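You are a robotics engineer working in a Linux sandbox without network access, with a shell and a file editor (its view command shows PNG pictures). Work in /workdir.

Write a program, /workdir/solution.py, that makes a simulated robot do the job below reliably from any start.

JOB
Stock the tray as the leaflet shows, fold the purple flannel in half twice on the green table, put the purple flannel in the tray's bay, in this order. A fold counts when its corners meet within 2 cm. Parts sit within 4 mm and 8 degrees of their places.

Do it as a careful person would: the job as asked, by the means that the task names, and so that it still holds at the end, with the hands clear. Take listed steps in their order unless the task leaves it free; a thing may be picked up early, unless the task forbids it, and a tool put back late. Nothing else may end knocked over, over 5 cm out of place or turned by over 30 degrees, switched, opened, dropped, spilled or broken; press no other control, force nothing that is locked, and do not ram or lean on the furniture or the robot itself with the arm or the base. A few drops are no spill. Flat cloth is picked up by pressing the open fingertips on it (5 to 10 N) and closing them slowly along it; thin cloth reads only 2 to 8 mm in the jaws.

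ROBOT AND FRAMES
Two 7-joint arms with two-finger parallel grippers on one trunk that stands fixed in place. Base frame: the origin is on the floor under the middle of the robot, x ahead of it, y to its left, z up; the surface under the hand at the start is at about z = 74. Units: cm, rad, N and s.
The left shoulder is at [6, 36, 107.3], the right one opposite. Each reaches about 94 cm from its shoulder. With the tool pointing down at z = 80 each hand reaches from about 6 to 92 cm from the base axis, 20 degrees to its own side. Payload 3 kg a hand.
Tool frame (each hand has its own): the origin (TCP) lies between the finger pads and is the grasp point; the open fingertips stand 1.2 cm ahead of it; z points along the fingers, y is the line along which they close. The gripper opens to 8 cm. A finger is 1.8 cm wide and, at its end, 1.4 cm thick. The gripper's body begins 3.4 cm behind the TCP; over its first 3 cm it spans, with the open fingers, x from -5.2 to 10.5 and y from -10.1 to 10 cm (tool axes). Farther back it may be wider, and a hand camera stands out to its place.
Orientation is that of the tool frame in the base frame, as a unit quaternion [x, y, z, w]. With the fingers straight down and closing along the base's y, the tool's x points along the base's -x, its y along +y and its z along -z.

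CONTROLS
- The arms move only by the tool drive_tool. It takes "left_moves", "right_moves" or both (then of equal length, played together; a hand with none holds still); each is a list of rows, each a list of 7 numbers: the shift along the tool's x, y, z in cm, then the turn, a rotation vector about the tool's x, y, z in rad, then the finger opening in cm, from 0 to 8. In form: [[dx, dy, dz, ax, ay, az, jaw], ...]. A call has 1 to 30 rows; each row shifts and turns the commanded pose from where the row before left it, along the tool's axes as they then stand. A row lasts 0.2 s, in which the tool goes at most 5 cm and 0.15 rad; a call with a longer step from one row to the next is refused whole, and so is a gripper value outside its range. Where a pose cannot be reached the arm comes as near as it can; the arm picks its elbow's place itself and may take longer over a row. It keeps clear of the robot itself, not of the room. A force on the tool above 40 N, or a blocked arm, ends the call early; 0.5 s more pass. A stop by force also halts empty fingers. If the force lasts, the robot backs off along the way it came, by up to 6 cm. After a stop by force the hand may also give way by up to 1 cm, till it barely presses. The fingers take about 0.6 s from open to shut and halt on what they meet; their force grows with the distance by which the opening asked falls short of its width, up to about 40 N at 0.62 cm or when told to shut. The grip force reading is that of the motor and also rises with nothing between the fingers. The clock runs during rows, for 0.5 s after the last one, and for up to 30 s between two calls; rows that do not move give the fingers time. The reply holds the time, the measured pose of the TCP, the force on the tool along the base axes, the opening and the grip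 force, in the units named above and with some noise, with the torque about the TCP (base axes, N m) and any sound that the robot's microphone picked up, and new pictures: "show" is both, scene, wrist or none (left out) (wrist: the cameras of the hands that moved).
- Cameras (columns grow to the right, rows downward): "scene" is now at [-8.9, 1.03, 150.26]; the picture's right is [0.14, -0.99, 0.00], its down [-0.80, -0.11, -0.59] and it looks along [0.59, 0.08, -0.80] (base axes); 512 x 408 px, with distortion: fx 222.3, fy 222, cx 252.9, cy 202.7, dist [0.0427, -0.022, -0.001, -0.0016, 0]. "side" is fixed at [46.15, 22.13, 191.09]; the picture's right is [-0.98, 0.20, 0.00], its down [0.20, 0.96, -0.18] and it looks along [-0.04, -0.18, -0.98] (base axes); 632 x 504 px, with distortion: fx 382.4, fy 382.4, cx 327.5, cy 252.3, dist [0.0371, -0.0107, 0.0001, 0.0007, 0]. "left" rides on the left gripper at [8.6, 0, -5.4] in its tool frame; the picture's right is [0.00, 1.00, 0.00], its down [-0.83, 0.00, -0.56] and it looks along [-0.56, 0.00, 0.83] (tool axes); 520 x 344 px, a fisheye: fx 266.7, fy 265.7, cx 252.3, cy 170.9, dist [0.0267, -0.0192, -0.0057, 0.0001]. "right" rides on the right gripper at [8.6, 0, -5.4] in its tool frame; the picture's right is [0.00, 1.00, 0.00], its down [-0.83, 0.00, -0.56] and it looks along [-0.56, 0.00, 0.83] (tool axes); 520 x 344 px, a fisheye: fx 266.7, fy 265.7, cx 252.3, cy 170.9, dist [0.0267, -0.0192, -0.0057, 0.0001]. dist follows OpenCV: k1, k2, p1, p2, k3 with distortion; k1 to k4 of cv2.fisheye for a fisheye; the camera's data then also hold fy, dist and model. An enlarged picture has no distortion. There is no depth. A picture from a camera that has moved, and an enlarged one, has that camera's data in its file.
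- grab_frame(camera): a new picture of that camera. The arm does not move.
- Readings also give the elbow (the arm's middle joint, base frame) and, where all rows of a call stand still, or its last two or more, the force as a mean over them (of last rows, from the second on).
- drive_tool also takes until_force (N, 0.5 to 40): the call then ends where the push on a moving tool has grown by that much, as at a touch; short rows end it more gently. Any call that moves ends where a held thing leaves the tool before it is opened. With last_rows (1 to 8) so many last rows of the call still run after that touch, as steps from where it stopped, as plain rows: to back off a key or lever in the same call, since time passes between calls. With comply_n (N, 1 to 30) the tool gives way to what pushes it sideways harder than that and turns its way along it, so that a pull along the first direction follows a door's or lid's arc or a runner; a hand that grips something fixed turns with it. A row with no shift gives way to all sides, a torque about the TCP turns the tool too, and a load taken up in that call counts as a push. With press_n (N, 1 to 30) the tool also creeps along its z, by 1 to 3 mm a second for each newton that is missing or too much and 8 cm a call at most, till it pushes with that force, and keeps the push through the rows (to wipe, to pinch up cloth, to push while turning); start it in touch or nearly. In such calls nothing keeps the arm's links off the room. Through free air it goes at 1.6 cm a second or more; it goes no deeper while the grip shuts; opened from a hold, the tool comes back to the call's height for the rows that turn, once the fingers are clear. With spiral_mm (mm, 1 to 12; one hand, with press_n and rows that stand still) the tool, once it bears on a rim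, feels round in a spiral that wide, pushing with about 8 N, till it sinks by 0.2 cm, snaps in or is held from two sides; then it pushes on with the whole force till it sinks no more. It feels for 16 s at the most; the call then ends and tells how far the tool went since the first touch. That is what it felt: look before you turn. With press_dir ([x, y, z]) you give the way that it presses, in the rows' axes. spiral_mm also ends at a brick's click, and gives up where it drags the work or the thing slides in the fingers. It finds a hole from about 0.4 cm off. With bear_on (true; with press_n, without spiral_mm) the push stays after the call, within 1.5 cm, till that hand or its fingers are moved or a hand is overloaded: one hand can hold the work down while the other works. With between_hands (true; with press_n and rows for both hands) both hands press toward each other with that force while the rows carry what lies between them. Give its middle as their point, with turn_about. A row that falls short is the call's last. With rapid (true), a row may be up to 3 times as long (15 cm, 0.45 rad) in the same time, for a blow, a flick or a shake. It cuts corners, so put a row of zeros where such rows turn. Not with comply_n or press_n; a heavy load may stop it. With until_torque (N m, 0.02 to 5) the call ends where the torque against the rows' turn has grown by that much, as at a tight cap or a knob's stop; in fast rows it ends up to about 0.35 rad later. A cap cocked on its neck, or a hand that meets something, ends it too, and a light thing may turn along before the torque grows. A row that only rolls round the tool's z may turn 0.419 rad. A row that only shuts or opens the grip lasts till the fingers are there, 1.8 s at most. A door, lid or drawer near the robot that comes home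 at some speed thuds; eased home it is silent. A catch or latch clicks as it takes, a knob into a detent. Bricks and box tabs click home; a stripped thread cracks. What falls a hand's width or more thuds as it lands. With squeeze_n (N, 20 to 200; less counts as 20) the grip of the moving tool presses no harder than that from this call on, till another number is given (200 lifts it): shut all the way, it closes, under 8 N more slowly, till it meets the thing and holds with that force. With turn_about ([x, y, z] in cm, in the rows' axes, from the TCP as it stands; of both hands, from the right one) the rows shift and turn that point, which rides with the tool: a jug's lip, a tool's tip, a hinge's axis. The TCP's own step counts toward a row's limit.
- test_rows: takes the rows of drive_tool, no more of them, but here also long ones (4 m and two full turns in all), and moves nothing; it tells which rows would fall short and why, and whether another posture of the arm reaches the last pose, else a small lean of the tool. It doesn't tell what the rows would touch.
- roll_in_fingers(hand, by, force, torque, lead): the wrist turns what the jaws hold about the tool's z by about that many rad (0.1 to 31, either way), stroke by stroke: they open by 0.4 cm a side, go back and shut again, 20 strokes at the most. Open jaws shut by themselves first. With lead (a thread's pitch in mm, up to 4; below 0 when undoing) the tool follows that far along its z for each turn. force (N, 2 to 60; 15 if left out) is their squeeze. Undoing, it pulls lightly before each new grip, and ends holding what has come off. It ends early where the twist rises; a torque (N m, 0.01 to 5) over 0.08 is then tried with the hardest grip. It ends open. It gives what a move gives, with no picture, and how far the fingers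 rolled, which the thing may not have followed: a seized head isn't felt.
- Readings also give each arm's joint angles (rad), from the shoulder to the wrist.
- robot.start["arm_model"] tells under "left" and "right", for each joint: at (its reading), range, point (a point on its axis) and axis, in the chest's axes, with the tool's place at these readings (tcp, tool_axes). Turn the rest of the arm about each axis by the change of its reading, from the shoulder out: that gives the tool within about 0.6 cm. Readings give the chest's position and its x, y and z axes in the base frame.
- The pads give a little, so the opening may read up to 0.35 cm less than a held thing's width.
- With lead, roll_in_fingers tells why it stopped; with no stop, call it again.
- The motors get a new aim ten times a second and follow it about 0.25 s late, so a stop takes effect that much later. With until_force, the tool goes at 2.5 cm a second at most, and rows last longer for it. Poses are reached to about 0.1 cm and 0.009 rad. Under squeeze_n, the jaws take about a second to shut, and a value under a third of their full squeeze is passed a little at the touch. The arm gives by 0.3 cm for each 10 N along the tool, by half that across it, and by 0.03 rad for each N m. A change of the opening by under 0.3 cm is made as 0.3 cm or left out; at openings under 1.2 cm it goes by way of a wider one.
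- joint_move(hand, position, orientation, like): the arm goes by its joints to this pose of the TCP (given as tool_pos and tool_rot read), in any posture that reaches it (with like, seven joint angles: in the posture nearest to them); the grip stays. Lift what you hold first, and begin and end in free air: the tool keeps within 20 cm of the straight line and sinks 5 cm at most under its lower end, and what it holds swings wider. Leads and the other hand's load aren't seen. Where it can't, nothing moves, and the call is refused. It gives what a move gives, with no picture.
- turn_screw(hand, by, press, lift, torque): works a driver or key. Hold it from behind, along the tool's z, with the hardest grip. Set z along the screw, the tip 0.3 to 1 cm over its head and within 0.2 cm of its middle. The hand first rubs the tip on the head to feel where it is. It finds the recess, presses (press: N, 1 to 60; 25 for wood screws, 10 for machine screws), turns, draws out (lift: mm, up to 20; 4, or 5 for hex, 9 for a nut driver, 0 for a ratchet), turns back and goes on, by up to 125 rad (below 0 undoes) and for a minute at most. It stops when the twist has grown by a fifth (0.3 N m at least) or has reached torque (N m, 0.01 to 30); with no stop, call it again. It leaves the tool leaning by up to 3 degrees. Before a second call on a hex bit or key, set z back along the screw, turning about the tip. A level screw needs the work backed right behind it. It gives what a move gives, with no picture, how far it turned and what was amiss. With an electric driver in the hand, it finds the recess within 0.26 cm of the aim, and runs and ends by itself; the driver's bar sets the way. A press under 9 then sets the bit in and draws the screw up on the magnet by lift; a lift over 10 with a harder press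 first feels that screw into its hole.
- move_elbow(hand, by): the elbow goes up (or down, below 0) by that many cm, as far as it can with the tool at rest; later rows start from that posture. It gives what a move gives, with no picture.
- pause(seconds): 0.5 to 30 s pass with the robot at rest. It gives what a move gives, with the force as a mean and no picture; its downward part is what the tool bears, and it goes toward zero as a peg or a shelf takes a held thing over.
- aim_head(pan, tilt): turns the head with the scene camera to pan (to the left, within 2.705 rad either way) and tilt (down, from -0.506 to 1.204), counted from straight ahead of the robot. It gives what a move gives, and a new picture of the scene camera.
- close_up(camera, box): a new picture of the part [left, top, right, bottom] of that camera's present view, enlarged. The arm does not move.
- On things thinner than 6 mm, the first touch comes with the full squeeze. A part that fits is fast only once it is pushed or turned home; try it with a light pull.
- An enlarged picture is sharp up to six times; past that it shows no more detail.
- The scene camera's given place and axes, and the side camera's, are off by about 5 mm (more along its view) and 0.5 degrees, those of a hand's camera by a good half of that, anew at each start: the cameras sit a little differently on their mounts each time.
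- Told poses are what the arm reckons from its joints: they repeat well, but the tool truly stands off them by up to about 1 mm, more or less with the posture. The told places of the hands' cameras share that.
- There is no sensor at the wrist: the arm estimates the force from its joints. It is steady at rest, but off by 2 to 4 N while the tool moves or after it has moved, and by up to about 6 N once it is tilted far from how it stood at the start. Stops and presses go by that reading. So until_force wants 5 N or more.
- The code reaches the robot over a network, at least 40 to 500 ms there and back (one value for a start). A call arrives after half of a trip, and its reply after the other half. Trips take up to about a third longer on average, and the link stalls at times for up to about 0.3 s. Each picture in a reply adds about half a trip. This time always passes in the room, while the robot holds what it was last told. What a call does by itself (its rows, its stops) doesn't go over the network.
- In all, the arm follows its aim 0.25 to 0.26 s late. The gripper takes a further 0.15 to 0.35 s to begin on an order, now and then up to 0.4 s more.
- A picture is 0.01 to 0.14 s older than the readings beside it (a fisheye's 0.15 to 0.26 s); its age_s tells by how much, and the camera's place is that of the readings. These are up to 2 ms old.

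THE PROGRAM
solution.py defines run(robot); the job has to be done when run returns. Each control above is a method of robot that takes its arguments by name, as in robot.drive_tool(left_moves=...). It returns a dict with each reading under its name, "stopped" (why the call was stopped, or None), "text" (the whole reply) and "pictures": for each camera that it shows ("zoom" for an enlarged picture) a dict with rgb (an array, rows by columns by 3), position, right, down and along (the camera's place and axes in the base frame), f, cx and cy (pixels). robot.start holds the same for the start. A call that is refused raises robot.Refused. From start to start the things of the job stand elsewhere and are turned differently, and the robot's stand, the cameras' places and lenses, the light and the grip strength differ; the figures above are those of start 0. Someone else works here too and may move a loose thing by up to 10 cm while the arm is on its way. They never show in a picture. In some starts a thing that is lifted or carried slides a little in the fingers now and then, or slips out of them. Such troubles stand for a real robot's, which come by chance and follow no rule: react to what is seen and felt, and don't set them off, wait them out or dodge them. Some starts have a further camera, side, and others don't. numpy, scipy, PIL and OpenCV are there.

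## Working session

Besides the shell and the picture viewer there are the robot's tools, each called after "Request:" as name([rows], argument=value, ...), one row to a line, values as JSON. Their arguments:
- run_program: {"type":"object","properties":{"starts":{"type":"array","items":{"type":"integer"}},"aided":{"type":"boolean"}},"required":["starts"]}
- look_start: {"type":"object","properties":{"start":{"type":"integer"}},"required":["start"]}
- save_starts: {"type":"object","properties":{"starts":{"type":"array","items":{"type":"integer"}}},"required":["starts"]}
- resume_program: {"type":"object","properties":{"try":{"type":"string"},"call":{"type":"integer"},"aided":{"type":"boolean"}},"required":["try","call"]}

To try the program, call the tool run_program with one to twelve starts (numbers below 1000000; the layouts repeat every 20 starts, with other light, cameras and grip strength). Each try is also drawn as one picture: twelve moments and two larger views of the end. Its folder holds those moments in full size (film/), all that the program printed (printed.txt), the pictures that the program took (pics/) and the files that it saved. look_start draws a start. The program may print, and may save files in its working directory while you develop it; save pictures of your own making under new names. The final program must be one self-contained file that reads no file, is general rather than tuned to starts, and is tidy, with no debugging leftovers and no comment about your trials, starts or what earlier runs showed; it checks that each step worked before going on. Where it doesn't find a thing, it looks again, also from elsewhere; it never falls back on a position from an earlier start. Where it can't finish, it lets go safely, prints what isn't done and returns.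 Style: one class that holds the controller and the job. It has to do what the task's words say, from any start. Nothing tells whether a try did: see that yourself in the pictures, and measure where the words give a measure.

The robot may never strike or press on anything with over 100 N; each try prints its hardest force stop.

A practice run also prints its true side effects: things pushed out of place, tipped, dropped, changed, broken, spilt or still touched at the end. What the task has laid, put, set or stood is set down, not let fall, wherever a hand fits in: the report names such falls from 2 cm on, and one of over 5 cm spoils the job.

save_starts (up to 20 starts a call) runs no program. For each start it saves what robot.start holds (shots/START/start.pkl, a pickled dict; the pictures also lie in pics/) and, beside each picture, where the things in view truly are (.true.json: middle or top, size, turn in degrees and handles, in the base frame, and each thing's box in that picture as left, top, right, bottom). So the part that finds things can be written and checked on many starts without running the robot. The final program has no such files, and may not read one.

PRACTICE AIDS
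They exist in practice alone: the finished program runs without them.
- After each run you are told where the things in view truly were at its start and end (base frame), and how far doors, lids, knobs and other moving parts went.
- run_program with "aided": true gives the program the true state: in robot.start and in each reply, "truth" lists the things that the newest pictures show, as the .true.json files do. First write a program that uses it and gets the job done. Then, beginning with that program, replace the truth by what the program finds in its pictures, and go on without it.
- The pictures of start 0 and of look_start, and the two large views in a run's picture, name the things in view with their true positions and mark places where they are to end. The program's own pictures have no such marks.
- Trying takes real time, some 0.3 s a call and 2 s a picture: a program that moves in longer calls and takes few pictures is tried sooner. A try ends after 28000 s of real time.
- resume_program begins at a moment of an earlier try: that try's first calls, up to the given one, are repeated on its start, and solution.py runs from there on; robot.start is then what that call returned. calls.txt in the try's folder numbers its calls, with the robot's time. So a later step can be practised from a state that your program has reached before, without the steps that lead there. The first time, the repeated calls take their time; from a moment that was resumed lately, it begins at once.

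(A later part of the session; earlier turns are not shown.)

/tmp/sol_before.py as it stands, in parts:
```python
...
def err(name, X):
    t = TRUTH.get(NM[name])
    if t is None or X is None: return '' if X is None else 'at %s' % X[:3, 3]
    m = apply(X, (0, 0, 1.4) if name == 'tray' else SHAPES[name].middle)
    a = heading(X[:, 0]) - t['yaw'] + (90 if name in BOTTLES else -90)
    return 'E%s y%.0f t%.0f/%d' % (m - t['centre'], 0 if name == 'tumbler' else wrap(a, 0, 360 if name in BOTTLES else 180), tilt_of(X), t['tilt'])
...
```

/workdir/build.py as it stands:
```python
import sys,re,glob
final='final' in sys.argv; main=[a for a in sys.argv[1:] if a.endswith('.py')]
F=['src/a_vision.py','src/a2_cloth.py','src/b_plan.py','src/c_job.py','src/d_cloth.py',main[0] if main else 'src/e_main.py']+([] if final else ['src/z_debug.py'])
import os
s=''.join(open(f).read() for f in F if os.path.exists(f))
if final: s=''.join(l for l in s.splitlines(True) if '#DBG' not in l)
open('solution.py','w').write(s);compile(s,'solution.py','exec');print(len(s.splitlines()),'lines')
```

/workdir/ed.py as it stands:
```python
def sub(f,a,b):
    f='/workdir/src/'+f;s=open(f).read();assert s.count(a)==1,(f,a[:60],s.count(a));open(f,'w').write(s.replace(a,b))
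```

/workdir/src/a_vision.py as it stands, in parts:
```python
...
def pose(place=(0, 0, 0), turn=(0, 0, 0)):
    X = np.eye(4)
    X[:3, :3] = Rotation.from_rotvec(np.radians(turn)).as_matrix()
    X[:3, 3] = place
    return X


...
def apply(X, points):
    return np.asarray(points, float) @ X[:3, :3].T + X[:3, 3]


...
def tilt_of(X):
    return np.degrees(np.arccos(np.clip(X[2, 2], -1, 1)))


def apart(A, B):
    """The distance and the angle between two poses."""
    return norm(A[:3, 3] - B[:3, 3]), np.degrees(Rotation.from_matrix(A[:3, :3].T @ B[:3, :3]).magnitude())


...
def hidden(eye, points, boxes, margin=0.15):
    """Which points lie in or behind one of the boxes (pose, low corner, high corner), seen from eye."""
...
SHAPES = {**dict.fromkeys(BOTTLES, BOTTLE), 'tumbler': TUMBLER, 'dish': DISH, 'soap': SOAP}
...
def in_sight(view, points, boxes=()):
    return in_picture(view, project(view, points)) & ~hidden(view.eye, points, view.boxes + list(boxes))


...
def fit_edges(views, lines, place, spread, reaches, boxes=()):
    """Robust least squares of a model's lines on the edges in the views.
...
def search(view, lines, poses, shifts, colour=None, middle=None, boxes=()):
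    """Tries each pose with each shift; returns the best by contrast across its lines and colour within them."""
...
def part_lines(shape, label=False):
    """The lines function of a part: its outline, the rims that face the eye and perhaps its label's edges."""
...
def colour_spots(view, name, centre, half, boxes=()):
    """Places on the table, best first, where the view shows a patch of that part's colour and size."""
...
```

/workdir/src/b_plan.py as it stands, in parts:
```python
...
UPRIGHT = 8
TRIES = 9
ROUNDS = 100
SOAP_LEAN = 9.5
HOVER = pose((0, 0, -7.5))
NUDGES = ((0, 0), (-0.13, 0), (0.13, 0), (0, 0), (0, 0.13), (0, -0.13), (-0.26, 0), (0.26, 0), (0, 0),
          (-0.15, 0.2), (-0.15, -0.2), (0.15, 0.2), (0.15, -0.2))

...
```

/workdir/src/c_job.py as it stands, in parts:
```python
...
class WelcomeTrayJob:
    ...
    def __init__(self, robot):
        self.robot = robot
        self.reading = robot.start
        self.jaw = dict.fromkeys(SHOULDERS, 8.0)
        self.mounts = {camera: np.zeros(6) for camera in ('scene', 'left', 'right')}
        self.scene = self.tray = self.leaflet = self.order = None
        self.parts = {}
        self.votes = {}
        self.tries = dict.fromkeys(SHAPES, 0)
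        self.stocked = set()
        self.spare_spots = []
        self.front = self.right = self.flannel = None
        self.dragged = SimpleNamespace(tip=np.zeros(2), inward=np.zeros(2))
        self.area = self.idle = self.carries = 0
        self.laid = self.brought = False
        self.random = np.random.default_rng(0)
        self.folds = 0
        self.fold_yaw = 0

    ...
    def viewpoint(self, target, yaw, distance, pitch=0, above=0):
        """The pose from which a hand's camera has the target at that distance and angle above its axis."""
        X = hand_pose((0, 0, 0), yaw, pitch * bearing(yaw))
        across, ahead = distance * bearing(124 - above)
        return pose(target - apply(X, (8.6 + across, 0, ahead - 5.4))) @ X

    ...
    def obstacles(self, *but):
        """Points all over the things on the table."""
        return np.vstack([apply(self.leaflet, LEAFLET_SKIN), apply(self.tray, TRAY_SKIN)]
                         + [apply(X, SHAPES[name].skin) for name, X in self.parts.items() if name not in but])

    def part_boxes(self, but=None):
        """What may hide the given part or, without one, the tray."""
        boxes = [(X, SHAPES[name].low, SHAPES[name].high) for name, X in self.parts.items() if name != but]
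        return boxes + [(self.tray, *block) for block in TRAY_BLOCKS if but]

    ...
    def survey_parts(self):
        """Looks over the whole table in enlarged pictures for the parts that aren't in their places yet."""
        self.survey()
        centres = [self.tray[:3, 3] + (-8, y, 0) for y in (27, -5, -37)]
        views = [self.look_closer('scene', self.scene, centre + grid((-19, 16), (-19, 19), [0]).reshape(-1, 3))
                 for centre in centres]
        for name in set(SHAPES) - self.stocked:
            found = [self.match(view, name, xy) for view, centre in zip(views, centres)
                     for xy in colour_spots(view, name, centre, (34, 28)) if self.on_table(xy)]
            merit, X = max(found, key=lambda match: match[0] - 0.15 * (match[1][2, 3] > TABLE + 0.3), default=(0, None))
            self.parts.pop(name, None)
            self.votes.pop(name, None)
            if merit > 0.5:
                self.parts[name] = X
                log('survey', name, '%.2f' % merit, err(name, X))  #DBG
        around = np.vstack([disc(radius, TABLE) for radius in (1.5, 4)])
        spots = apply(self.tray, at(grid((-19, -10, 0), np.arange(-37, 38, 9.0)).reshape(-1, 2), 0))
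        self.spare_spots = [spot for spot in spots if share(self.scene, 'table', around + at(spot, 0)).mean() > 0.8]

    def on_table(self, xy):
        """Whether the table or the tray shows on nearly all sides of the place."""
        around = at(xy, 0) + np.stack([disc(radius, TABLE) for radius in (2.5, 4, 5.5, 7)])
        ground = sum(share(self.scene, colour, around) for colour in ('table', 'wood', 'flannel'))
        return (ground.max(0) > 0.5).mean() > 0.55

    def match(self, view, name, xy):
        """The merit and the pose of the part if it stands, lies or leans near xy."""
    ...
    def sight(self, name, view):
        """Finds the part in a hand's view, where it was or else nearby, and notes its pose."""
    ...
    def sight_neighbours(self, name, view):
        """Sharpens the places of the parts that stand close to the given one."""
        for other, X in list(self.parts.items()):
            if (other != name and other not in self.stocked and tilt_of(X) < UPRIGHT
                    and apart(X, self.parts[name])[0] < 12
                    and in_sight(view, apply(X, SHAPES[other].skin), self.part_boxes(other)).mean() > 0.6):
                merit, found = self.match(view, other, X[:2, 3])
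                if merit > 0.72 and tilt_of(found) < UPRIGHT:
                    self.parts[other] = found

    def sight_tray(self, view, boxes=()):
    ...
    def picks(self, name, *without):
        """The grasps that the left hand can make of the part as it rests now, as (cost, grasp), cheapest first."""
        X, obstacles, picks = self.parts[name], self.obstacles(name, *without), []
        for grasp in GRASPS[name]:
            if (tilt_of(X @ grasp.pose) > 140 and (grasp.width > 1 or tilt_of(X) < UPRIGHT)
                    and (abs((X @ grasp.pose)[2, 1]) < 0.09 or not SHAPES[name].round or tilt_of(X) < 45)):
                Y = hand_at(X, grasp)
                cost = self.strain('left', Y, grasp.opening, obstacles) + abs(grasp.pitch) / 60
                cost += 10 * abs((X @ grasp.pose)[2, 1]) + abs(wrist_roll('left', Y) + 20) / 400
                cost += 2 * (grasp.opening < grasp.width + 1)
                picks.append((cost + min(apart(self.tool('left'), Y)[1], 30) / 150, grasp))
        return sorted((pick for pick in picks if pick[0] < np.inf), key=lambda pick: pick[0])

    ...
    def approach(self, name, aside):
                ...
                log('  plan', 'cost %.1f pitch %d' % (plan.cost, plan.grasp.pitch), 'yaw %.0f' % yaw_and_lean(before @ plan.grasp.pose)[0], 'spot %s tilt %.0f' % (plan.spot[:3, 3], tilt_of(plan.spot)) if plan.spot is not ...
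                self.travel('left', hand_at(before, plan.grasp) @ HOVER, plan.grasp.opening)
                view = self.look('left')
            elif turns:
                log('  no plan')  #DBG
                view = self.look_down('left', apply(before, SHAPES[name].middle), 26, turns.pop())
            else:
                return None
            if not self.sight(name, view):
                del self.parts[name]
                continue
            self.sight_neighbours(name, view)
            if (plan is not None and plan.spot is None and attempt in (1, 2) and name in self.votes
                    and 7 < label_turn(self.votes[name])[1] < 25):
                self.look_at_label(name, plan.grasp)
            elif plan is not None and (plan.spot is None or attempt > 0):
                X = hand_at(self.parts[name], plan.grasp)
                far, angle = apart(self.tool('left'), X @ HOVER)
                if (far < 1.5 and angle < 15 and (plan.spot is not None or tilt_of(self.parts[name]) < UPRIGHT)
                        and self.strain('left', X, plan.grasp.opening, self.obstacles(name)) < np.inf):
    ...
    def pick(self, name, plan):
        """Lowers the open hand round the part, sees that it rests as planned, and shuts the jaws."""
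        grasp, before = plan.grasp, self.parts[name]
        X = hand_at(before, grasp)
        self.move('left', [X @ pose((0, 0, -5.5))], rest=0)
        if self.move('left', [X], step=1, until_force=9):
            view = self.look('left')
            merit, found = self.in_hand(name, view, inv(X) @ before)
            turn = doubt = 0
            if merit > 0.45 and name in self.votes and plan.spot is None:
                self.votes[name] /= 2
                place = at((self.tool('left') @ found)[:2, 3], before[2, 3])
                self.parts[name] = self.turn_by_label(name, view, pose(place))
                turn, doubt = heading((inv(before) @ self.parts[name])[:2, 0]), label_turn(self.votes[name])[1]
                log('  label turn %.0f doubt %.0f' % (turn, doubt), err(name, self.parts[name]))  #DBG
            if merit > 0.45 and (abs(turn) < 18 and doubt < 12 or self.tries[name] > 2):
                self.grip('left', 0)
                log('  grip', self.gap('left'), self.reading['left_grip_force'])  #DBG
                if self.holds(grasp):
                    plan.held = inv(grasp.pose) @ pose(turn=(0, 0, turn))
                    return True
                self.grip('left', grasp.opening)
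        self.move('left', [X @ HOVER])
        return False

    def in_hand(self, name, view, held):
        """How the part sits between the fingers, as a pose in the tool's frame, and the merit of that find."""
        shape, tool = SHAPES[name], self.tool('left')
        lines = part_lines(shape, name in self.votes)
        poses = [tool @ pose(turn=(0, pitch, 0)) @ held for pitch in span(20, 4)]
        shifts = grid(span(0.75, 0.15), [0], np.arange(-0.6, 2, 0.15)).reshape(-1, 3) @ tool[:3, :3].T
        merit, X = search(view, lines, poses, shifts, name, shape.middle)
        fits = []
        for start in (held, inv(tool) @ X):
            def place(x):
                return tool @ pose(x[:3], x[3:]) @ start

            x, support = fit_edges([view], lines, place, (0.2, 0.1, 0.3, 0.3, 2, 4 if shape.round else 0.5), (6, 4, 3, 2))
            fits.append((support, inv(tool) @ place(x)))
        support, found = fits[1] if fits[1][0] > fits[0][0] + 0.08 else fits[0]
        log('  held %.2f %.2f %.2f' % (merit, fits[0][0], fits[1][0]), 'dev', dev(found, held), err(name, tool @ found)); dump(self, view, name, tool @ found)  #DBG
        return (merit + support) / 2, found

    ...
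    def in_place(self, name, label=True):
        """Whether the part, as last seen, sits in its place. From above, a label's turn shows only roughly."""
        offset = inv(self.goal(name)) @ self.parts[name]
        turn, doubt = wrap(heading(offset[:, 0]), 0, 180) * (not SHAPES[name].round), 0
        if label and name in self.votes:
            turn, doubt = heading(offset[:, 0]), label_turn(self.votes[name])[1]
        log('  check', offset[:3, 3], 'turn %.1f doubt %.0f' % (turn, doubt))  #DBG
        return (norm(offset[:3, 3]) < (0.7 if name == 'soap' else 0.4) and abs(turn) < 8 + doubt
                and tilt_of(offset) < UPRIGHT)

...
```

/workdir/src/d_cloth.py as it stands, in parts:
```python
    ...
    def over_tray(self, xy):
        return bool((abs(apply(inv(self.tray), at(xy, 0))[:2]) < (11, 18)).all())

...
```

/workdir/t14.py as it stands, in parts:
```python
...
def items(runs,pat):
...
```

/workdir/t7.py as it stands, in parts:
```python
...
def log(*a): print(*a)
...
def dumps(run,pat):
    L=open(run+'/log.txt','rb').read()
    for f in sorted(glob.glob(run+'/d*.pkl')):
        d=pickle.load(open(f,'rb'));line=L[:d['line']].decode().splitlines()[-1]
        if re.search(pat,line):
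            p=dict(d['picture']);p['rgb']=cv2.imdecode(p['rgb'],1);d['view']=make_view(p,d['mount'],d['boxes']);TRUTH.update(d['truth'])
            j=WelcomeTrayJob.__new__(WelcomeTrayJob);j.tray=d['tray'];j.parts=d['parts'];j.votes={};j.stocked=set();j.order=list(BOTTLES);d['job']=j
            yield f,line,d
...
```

```bash
cd /workdir; sed -n 330,580p src/a_vision.py; python3 dv.py runs/035_start88 'held 0.(23|46|49)|sight green 0.69 .*y-35' 6
```

```text
    x, support = np.zeros(len(spread)), 0.0
    for reach in reaches:
        X = place(x)
        matches = []
        for view in views:
            points, tangents = lines(view, X)
            seen = in_sight(view, apply(X, points), boxes)
            if seen.sum() > 5:
                points, tangents = points[seen], tangents[seen]
                matches.append((view, points, *nearest_edges(view, apply(X, points), tangents @ X[:3, :3].T, reach)))
        if not matches:
            return x, 0.0

        def misses(trial):
            Y = place(trial)
            return np.concatenate([((project(m[0], apply(Y, m[1])) - m[2]) * m[3]).sum(1) for m in matches])

        strength, miss = np.concatenate([m[4] for m in matches]), misses(x)
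        slopes = np.stack([(misses(x + step) - miss) * 100 for step in np.diag(spread) / 100], 1)
        change = np.zeros(len(x))
        for _ in range(6):
            weight = strength / (1 + ((miss + slopes @ change) / (0.3 * reach)) ** 2)
            change = -np.linalg.solve(slopes.T @ (weight[:, None] * slopes) + np.eye(len(x)),
                                      slopes.T @ (weight * miss) + x / spread)
        x = x + change * spread
        support = (strength * (abs(misses(x)) < 1.2)).sum() / max(len(miss), 30)
    return x, support


def fit_flat(views, lines, X, reaches, spread=(0.5, 0.5, 4), boxes=()):
    """Fits the place and yaw of a thing that rests at about X."""
    def place(x):
        return pose(X[:3, 3] + at(x, 0), (0, 0, x[2])) @ pose(-X[:3, 3]) @ X

    x, support = fit_edges(views, lines, place, spread, reaches, boxes)
    return place(x), support


def search(view, lines, poses, shifts, colour=None, middle=None, boxes=()):
    """Tries each pose with each shift; returns the best by contrast across its lines and colour within them."""
    best = (-1.0, poses[0])
    step = np.sort(norm(shifts - shifts[0], axis=1))[1]
    for X in poses:
        points, tangents = lines(view, X)
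        points, tangents = apply(X, points), tangents @ X[:3, :3].T
        seen = ~hidden(view.eye, points, view.boxes + list(boxes))
        if seen.sum() < 10:
            continue
        points, tangents = points[seen], tangents[seen]
        across = pixels_and_normals(view, points, tangents)[1]
        across *= max(1.2, 0.7 * step * view.picture['f'] / norm(points.mean(0) - view.eye))
        pixels = project(view, points + shifts[:, None])
        merit = np.minimum(norm(sample(view.tone, pixels + across) - sample(view.tone, pixels - across), axis=-1)
                           / 0.15, 1)
        if colour:
            inner = 0.75 * points + 0.25 * apply(X, middle) + shifts[:, None]
            merit = 0.6 * merit + 0.4 * sample(view.colours[colour], project(view, inner))
        inside = in_picture(view, pixels)
        merit = (merit * inside).sum(1) / np.maximum(inside.sum(1), 0.6 * len(seen))
        if merit.max() > best[0]:
            best = (merit.max(), pose(shifts[merit.argmax()]) @ X)
    return best


def level_shifts(half, step):
    return at(grid(span(half, step), span(half, step)).reshape(-1, 2), 0)


def part_lines(shape, label=False):
    """The lines function of a part: its outline, the rims that face the eye and perhaps its label's edges."""
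    def lines(view, X):
        eye = apply(inv(X), view.eye)
        look = unit(shape.middle - eye)
        plane = np.linalg.svd(look[None])[2][1:]

        def flat(points):
            return ((points - eye) @ plane.T / ((points - eye) @ look)[:, None] * 1000).astype(np.float32)

        found, nearer = [], []
        for piece in sorted(shape.pieces, key=lambda piece: norm(piece.mean(0) - eye)):
            hull = piece[cv2.convexHull(flat(piece), returnPoints=False).ravel()]
            points, tangents = trace(hull, int(np.clip(8 * np.ptp(piece, axis=0).max(), 24, 56)))
            free = [all(cv2.pointPolygonTest(other, tuple(map(float, p)), False) < 0 for other in nearer)
                    for p in flat(points)]
            found.append((points[free], tangents[free]))
            nearer.append(flat(hull))
        found += [trace(rim, 28) for rim in shape.rims if eye[2] > rim[0, 2] + 0.5]
        if label:
            arc = LABEL_RADIUS * bearing(np.linspace(-LABEL_ARC, LABEL_ARC, 20)).T
            points, tangents = trace(np.vstack([at(arc, LABEL_LOW), at(arc[::-1], LABEL_HIGH)]), 60)
            facing = (unit(points[:, :2]) * unit(eye[:2] - points[:, :2])).sum(1) > 0.35
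            found.append((points[facing], tangents[facing]))
        return joined(found)
    return lines


def tray_lines(view, X):
    return TRAY_EDGES


def label_votes(view, X, boxes=()):
    """For each whole degree, how well the view agrees with the label of the bottle at X facing that way."""
    angles = np.arange(360.0)
    around = LABEL_RADIUS * bearing(angles).T

    def band(heights):
        points = apply(X, np.stack([at(around, z) for z in heights]))
        return np.median(sample(view.tone, project(view, points)), axis=0), in_sight(view, points, boxes).all(0)

    (paper, paper_seen), (bare, bare_seen) = band(np.linspace(4.4, 5.3, 10)), band(np.linspace(5.68, 5.9, 3))
    rays = apply(inv(X), view.eye) - at(around, 5)
    toward = (unit(around) * rays[:, :2]).sum(1)
    seen = paper_seen & bare_seen & (toward > 0.35 * norm(rays[:, :2], axis=1)) & (toward > 0.2 * norm(rays, axis=1))
    if not seen.any():
        return np.zeros(len(angles))
    contrast = (paper - bare).max(1) + 0.6 * np.ptp(np.log(paper / bare), axis=1)
    vote = np.clip(2 * contrast / max(0.1, 0.5 * np.percentile(contrast[seen], 90)) - 2, -1, 1) * seen
    return np.where(abs(wrap(angles[:, None] - angles)) < LABEL_ARC, 1, -1) @ vote


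def label_turn(votes):
    """The turn that the votes ask for, and how far off it may be."""
    likely = np.flatnonzero(votes >= votes.max() - 4)
    turn = heading(bearing(likely).sum(1))
    return turn, abs(wrap(likely - turn)).max()


def resting_poses(shape, xy, z, fallen):
    """The ways in which a part can rest with its middle over xy."""
    if not fallen:
        return [standing(xy, yaw, z) for yaw in ([0] if shape.round else range(0, 180, 10))]
    if shape.round:
        return [standing(xy, yaw, z + shape.half[1]) @ pose(turn=(0, 90, 0)) @ pose(-shape.middle)
                for yaw in range(0, 360, 12)]
    return [standing(xy, yaw, z + shape.half[1]) @ pose(turn=(90, 0, 0)) @ pose(-shape.middle)
            for yaw in range(0, 180, 10)]


def colour_spots(view, name, centre, half, boxes=()):
    """Places on the table, best first, where the view shows a patch of that part's colour and size."""
    shape, cell = SHAPES[name], 0.4
    points = at(grid(span(half[0], cell), span(half[1], cell)) + centre[:2], TABLE + 0.6 * shape.height)
    pixels, seen = project(view, points), in_sight(view, points, boxes)
    own = sample(view.colours[name], pixels) * seen
    if name in ('soap', 'dish'):
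        level = sample(view.colour[..., 2], pixels)
        glare = (level - cv2.GaussianBlur(level, (0, 0), 4 / cell)) / 0.3
        own = np.maximum(own, np.clip(glare, 0, 0.6) * sample(view.colours['table'], pixels) * seen)
    ground = sample(view.colours['table'] + view.colours['wood'] + view.colours['flannel'], pixels)
    size = 0.6 * shape.half[1] / cell
    merit = ((cv2.GaussianBlur(own, (0, 0), size) - cv2.GaussianBlur(own, (0, 0), 3.5 * size))
             * np.minimum(cv2.GaussianBlur(ground, (0, 0), 3 / cell) / 0.5, 1))
    peaks = np.argwhere((merit == cv2.dilate(merit, np.ones((15, 15), np.uint8))) & (merit > 0.08))
    return [points[tuple(peak)][:2] for peak in sorted(peaks, key=lambda peak: -merit[tuple(peak)])[:3]]


def fit_part(view, name, X, boxes=()):
    """The merit, from 0 to 1, and the fitted pose of a part that rests at about X."""
    shape = SHAPES[name]
    X, support = fit_flat([view], part_lines(shape), X, (5, 4, 3, 2), (0.4, 0.4, 4), boxes)
    merit = search(view, part_lines(shape), [X], level_shifts(0.1, 0.1), name, shape.middle, boxes)[0]
    return (merit + support) / 2, X


def match_part(view, name, xy, z, fallen=False, boxes=()):
    """Like fit_part for a part that rests near xy, turned in any way."""
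    shape = SHAPES[name]
    lines = part_lines(shape)
    X = search(view, lines, resting_poses(shape, xy, z, fallen), level_shifts(2.1, 0.3), name, shape.middle, boxes)[1]
    ends = [X]
    if fallen and shape.round:
        ends.append(X @ pose(shape.middle, (180, 0, 0)) @ pose(-shape.middle))
    starts = [search(view, lines, [X], level_shifts(0.6, 0.1), name, shape.middle, boxes)[1] for X in ends]
    return max((fit_part(view, name, X, boxes) for X in starts), key=lambda match: match[0])


def match_leaning(view, name, resting, z, boxes=()):
    """Like match_part for a part that has one end on the level z and the other propped up."""
    shape = SHAPES[name]
    lines, middle, poses = part_lines(shape), apply(resting, shape.middle), []
    for yaw, way, lean in itertools.product(span(20, 10), range(0, 360, 45), (16, 32)):
        X = pose(middle, at(lean * bearing(way), 0)) @ pose(turn=(0, 0, yaw)) @ pose(-middle) @ resting
        poses.append(raised(X, z - apply(X, np.vstack(shape.pieces))[:, 2].min()))
    start = search(view, lines, poses, level_shifts(2.1, 0.3), name, shape.middle, boxes)[1]
    middle = apply(start, shape.middle)

    def place(x):
        return pose(middle + x[:3], x[3:]) @ pose(-middle) @ start

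    X = place(fit_edges([view], lines, place, (0.4, 0.4, 0.2, 6, 6, 6), (6, 5, 4, 3, 2), boxes)[0])
    return fit_part(view, name, X, boxes)


def find_tray(view):
    """Fits the tray's edges to the largest patch of wood, which glare may make as pale as the soap."""
    cell = 0.4
    points = at(grid(np.arange(15, 110, cell), np.arange(-70, 75, cell)), TABLE + DECK)
    wood = np.uint8(share(view, 'wood', points) + share(view, 'soap', points) > 0.4)
    wood = cv2.morphologyEx(wood, cv2.MORPH_CLOSE, np.ones((3, 3), np.uint8))
    count, labels, stats, _ = cv2.connectedComponentsWithStats(
        cv2.morphologyEx(wood, cv2.MORPH_OPEN, np.ones((13, 13), np.uint8)))
    if count < 2:
        return None
    patch = points[labels == 1 + stats[1:, cv2.CC_STAT_AREA].argmax()][:, :2]
    centre, _, angle = cv2.minAreaRect(np.float32(patch))
    poses = [standing(centre, angle + quarter + turn) for quarter in (0, 90, 180, 270) for turn in span(8, 2)]
    X, support = fit_flat([view], tray_lines, search(view, tray_lines, poses, level_shifts(8, 0.5))[1], (3, 2, 2))
    return X if support > 0.4 else None


def find_leaflet(view):
    """Looks for a sheet of the leaflet's size, paler and less green than what lies around it."""
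    paper = np.float32((abs(view.colour - (0.17, 0.04, 0.2)) < (0.11, 0.17, 0.7)).all(-1))
    edge, tangents = trace(FACE_CORNERS, 40)
    outward = np.cross(FACE[:3, 0], tangents)
    outward *= np.sign((edge - edge.mean(0)) @ outward[0])[0]
    best = (0.35, None)
    feet = at(grid(np.arange(45, 110, 1.2), np.arange(-45, 65, 1.2)).reshape(-1, 1, 2), TABLE)
    for yaw in span(36, 4):
        inner, outer = (sample(paper, project(view, feet + apply(pose(turn=(0, 0, yaw)), edge + way * outward)))
                        for way in (-0.9, 1.5))
        merit = (inner - outer).mean(1)
        if merit.max() > best[0]:
            best = (merit.max(), standing(feet[merit.argmax(), 0], yaw))
    if best[1] is None:
        return None
    return fit_flat([view], lambda view, X: trace(FACE_CORNERS, 80), best[1], (3, 2), (1, 1, 3))[0]


def read_leaflet(view, leaflet):
    """The bottles from the front hole to the back one, by the dots in the leaflet's drawing from above."""
    points = apply(leaflet @ FACE, grid([0], span(FACE_HALF, 0.1), np.arange(0, FACE_HEIGHT, 0.1))[0])
    colour = log_colour(sample(view.rgb, project(view, points)))
    colour -= np.median(colour[colour[..., 2] > np.percentile(colour[..., 2], 60)], axis=0)
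    brown = np.uint8((colour[..., 0] > 0.15) & (colour[..., 1] < -0.25))
    brown = cv2.morphologyEx(cv2.morphologyEx(brown, cv2.MORPH_CLOSE, np.ones((5, 5), np.uint8)),
                             cv2.MORPH_OPEN, np.ones((3, 3), np.uint8))
    count, _, stats, _ = cv2.connectedComponentsWithStats(brown)
    if count < 2:
        return None
    front, right, depth, width, _ = stats[1 + stats[1:, cv2.CC_STAT_AREA].argmax()]
    if abs(width / depth - 36 / 22) > 0.2:
        return None
    dots = []
    for x, y in HOLES:
        row, column = int(right + (y + 18) / 36 * width), int(front + (x + 11) / 22 * depth)
        dots.append(np.median(colour[row - 1:row + 2, column - 1:column + 2].reshape(-1, 3), axis=0))
    inks = np.array([(0.2, -0.75, -0.4), (0, 0, -1.7), (0.5, 0.1, -0.4), (-0.5, -0.4, -1)])
    cost = norm((np.array(dots)[:, None] - inks) * (1, 1, 0.5), axis=-1)
    chosen = linear_sum_assignment(cost)[1]
    return [BOTTLES[i] for i in chosen] if cost[range(4), chosen].max() < 0.6 else None
d022.pkl   held 0.49 0.46 0.42 dev [ 0.07  0.03 -0.04][ 0.  0. -1.] E[-0.02 -0.07  0.12] y-36 t1/0
d036.pkl   held 0.23 0.23 0.21 dev [-0.   0.1  0. ][-0.  1.  1.] E[-0.06 -0.1   0.02] y-3 t1/0
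d038.pkl   held 0.46 0.35 0.35 dev [ 0.05  0.07 -0.06][ 0. -1.  2.] E[-0.06 -0.08  0.05] y-2 t0/0
d040.pkl   held 0.23 0.25 0.25 dev [-0.07  0.04 -0.07][-0. -0.  2.] E[ 0.03 -0.08  0.12] y-3 t0/0
d042.pkl   held 0.46 0.36 0.30 dev [ 0.15  0.08 -0.12][ 0.  2. -1.] E[-0.16 -0.08  0.18] y-0 t2/0
d043.pkl   sight green 0.69 E[ 0.02 -0.09  0.  ] y-35 t0/0
```

View /workdir/v/a.png

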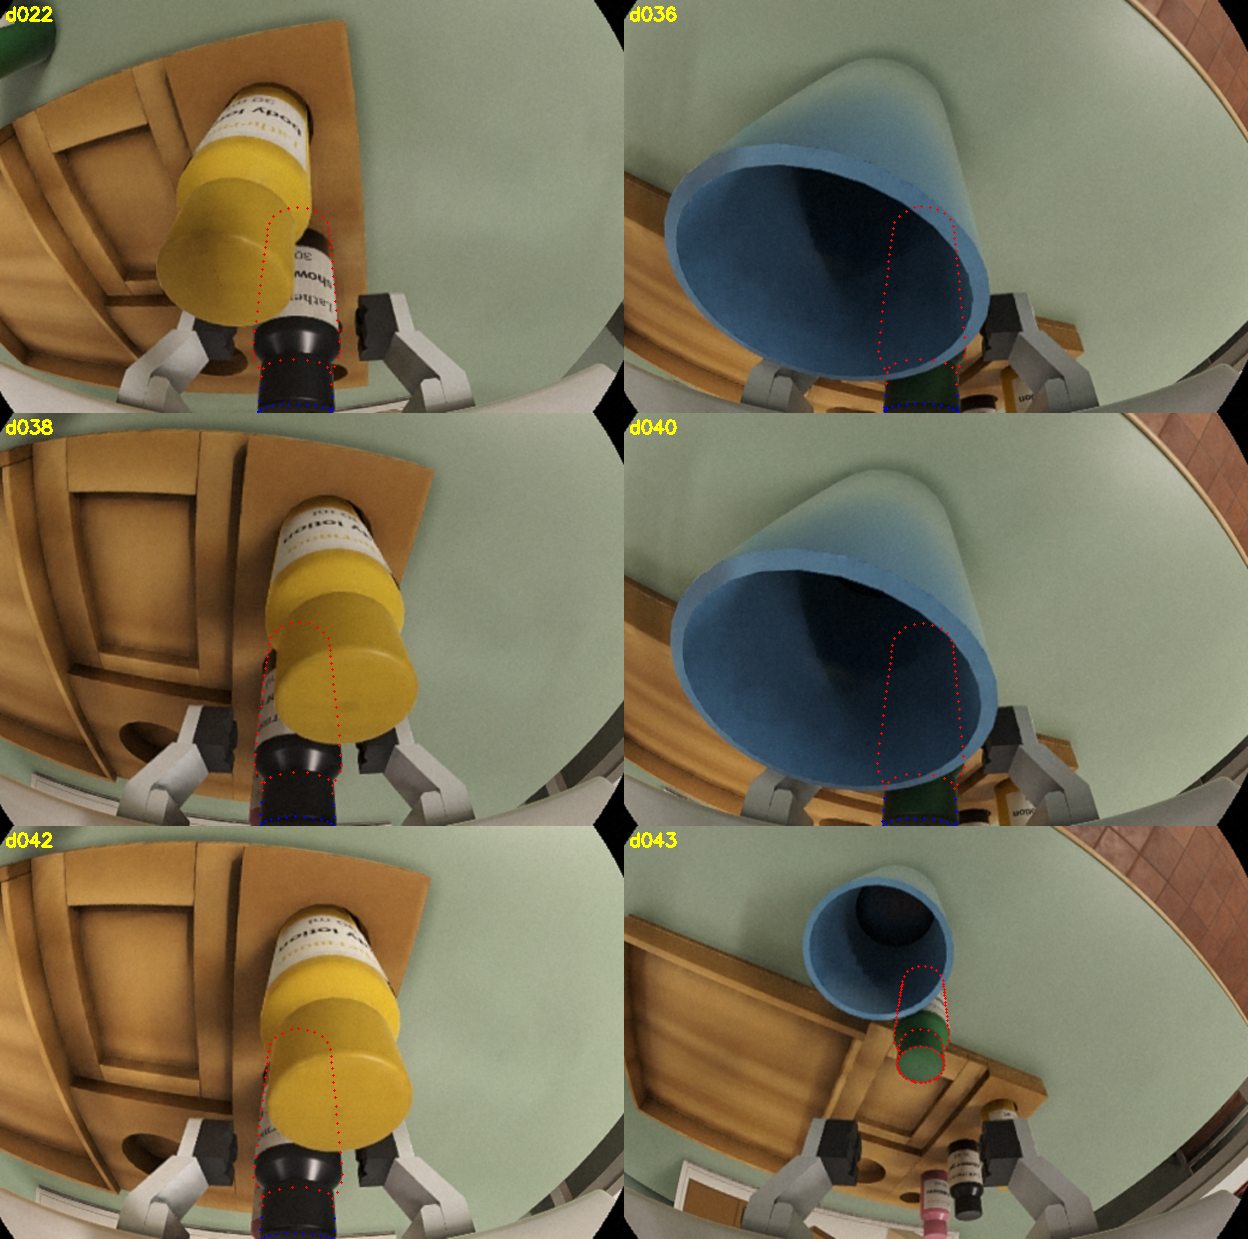

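```bash
cd /workdir; cat > p11.py <<'E'
from ed import sub
sub('c_job.py','''        """Sharpens the places of the parts that stand close to the given one."""
        for other, X in list(self.parts.items()):
            if (other != name and other not in self.stocked and tilt_of(X) < UPRIGHT
                    and apart(X, self.parts[name])[0] < 12
                    and in_sight(view, apply(X, SHAPES[other].skin), self.part_boxes(other)).mean() > 0.6):
                merit, found = self.match(view, other, X[:2, 3])
                if merit > 0.72 and tilt_of(found) < UPRIGHT:
                    self.parts[other] = found
''','''        """Finds anew the loose parts that stand close to the given one, or that have been moved there."""
        place = self.parts[name][:3, 3]
        for other in sorted(set(self.parts) - self.stocked - {name}):
            X, shape = self.parts[other], SHAPES[other]
            spots = [(0.78, xy) for xy in colour_spots(view, other, place, (13, 13))[:1]
                     if 3.5 < norm(xy - apply(X, shape.middle)[:2]) < 14]
            if (tilt_of(X) < UPRIGHT and norm(X[:3, 3] - place) < 12
                    and in_sight(view, apply(X, shape.skin), self.part_boxes(other)).mean() > 0.6):
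                spots.append((0.72, X[:2, 3]))
            for least, xy in spots:
                merit, found = self.match(view, other, xy)
                if merit > least and tilt_of(found) < UPRIGHT:
                    if apart(X, found)[0] > 1: log('  MOVED', other, '%.2f' % merit, err(other, found))  #DBG
                    self.parts[other] = found
''')
sub('c_job.py','''        X, obstacles, picks = self.parts[name], self.obstacles(name, *without), []
''','''        X, obstacles, picks = self.parts[name], self.obstacles(name, *without), []
        skin, others = apply(X, SHAPES[name].skin[::5]), self.part_boxes(name)[:len(self.parts) - 1]
''')
sub('c_job.py','''                cost += 2 * (grasp.opening < grasp.width + 1)
''','''                cost += 2 * (grasp.opening < grasp.width + 1) + 5 * hidden(apply(Y, EYE), skin, others).mean()
''')
sub('b_plan.py','HOVER = pose((0, 0, -7.5))\n','HOVER = pose((0, 0, -7.5))\nEYE = np.array([8.6, 0, -5.4])\n')
sub('c_job.py',"apply(X, (8.6 + across, 0, ahead - 5.4))","apply(X, EYE + (across, 0, ahead))")
sub('c_job.py','''        lines = part_lines(shape, name in self.votes)
''','''        lines, boxes = part_lines(shape, name in self.votes), self.part_boxes(name)
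''')
sub('c_job.py',"merit, X = search(view, lines, poses, shifts, name, shape.middle)","merit, X = search(view, lines, poses, shifts, name, shape.middle, boxes)")
sub('c_job.py','''            x, support = fit_edges([view], lines, place, (0.2, 0.1, 0.3, 0.3, 2, 4 if shape.round else 0.5), (6, 4, 3, 2))
''','''            spread = 0.2, 0.1, 0.3, 0.3, 2, 4 if shape.round else 0.5
            x, support = fit_edges([view], lines, place, spread, (6, 4, 3, 2), boxes)
''')
sub('c_job.py',"            if merit > 0.45 and (abs(turn) < 18 and doubt < 12 or self.tries[name] > 2):","            if merit > 0.45 and (abs(turn) < 18 and doubt < 12 or self.tries[name] > 2) or self.tries[name] > 3:")
sub('c_job.py','''        return (norm(offset[:3, 3]) < (0.7 if name == 'soap' else 0.4) and abs(turn) < 8 + doubt
                and tilt_of(offset) < UPRIGHT)''','''        return (norm(offset[:3, 3]) < (0.7 if name == 'soap' else 0.4) and (abs(turn) < 8 + doubt or doubt > 14)
                and tilt_of(offset) < UPRIGHT)''')
sub('c_job.py','''                     for xy in colour_spots(view, name, centre, (34, 28)) if self.on_table(xy)]
''','''                     for xy in colour_spots(view, name, centre, (34, 28))
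                     if self.on_table(xy) and all(norm(xy - other) > 3 for other in self.not_at[name])]
''')
sub('c_job.py','''            if not self.sight(name, view):
                del self.parts[name]
                continue
''','''            if not self.sight(name, view):
                self.not_at[name] = self.not_at[name][-1:] + [apply(self.parts.pop(name), SHAPES[name].middle)[:2]]
                continue
''')
sub('c_job.py','''        self.votes = {}
        self.tries''','''        self.votes = {}
        self.not_at = {name: [] for name in SHAPES}
        self.tries''')
E
python3 p11.py; sed -i 's/^ROUNDS = 100/ROUNDS = 100\nROUNDS = 22  #DBG/' src/b_plan.py; python3 build.py; cat > t37.py <<'E'
import sys;sys.argv=['x']
exec(open('t7.py').read().split("if __name__")[0])
import time
for run in ['runs/035_start88','runs/035_start86','runs/035_start90','runs/035_start93']:
    n=0;T=0
    for f,line,d in dumps(run,'^  sight'):
        j=d['job'];n+=1
        if n>25: break
        j.stocked={k for k,X in j.parts.items() if j.over_tray(X[:2,3])}
        t=time.time();j.sight_neighbours(d['name'],d['view']);T+=time.time()-t
    print(run,n,T/n)
E
python3 t37.py
```

```text
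2007 lines
  MOVED tumbler 0.81 E[ 0.05 -0.19  0.  ] y0 t0/0
  MOVED tumbler 0.84 E[ 0.11 -0.19  0.  ] y0 t0/0
  MOVED tumbler 0.83 E[ 0.12 -0.2   0.  ] y0 t0/0
  MOVED tumbler 0.82 E[ 0.06 -0.12  0.  ] y0 t0/0
  MOVED tumbler 0.81 E[ 0.01 -0.11  0.  ] y0 t0/0
  MOVED tumbler 0.79 E[ 0.03 -0.08  0.  ] y0 t0/0
  MOVED tumbler 0.85 E[-0.01 -0.    0.  ] y0 t0/0
  MOVED tumbler 0.80 E[ 0.12 -0.08  0.  ] y0 t0/0
  MOVED tumbler 0.82 E[-0.08 -0.05  0.  ] y0 t0/0
  MOVED tumbler 0.91 E[ 0.01 -0.05  0.  ] y0 t0/0
  MOVED tumbler 0.91 E[ 0.02 -0.05  0.  ] y0 t0/0
  MOVED tumbler 0.92 E[ 0.   -0.04  0.  ] y0 t0/0
  MOVED tumbler 0.90 E[-0.   -0.03  0.  ] y0 t0/0
runs/035_start88 26 0.19402140837449294
runs/035_start86 26 0.07328590062948373
runs/035_start90 26 0.25767794939187855
runs/035_start93 26 0.17554531647608831
```

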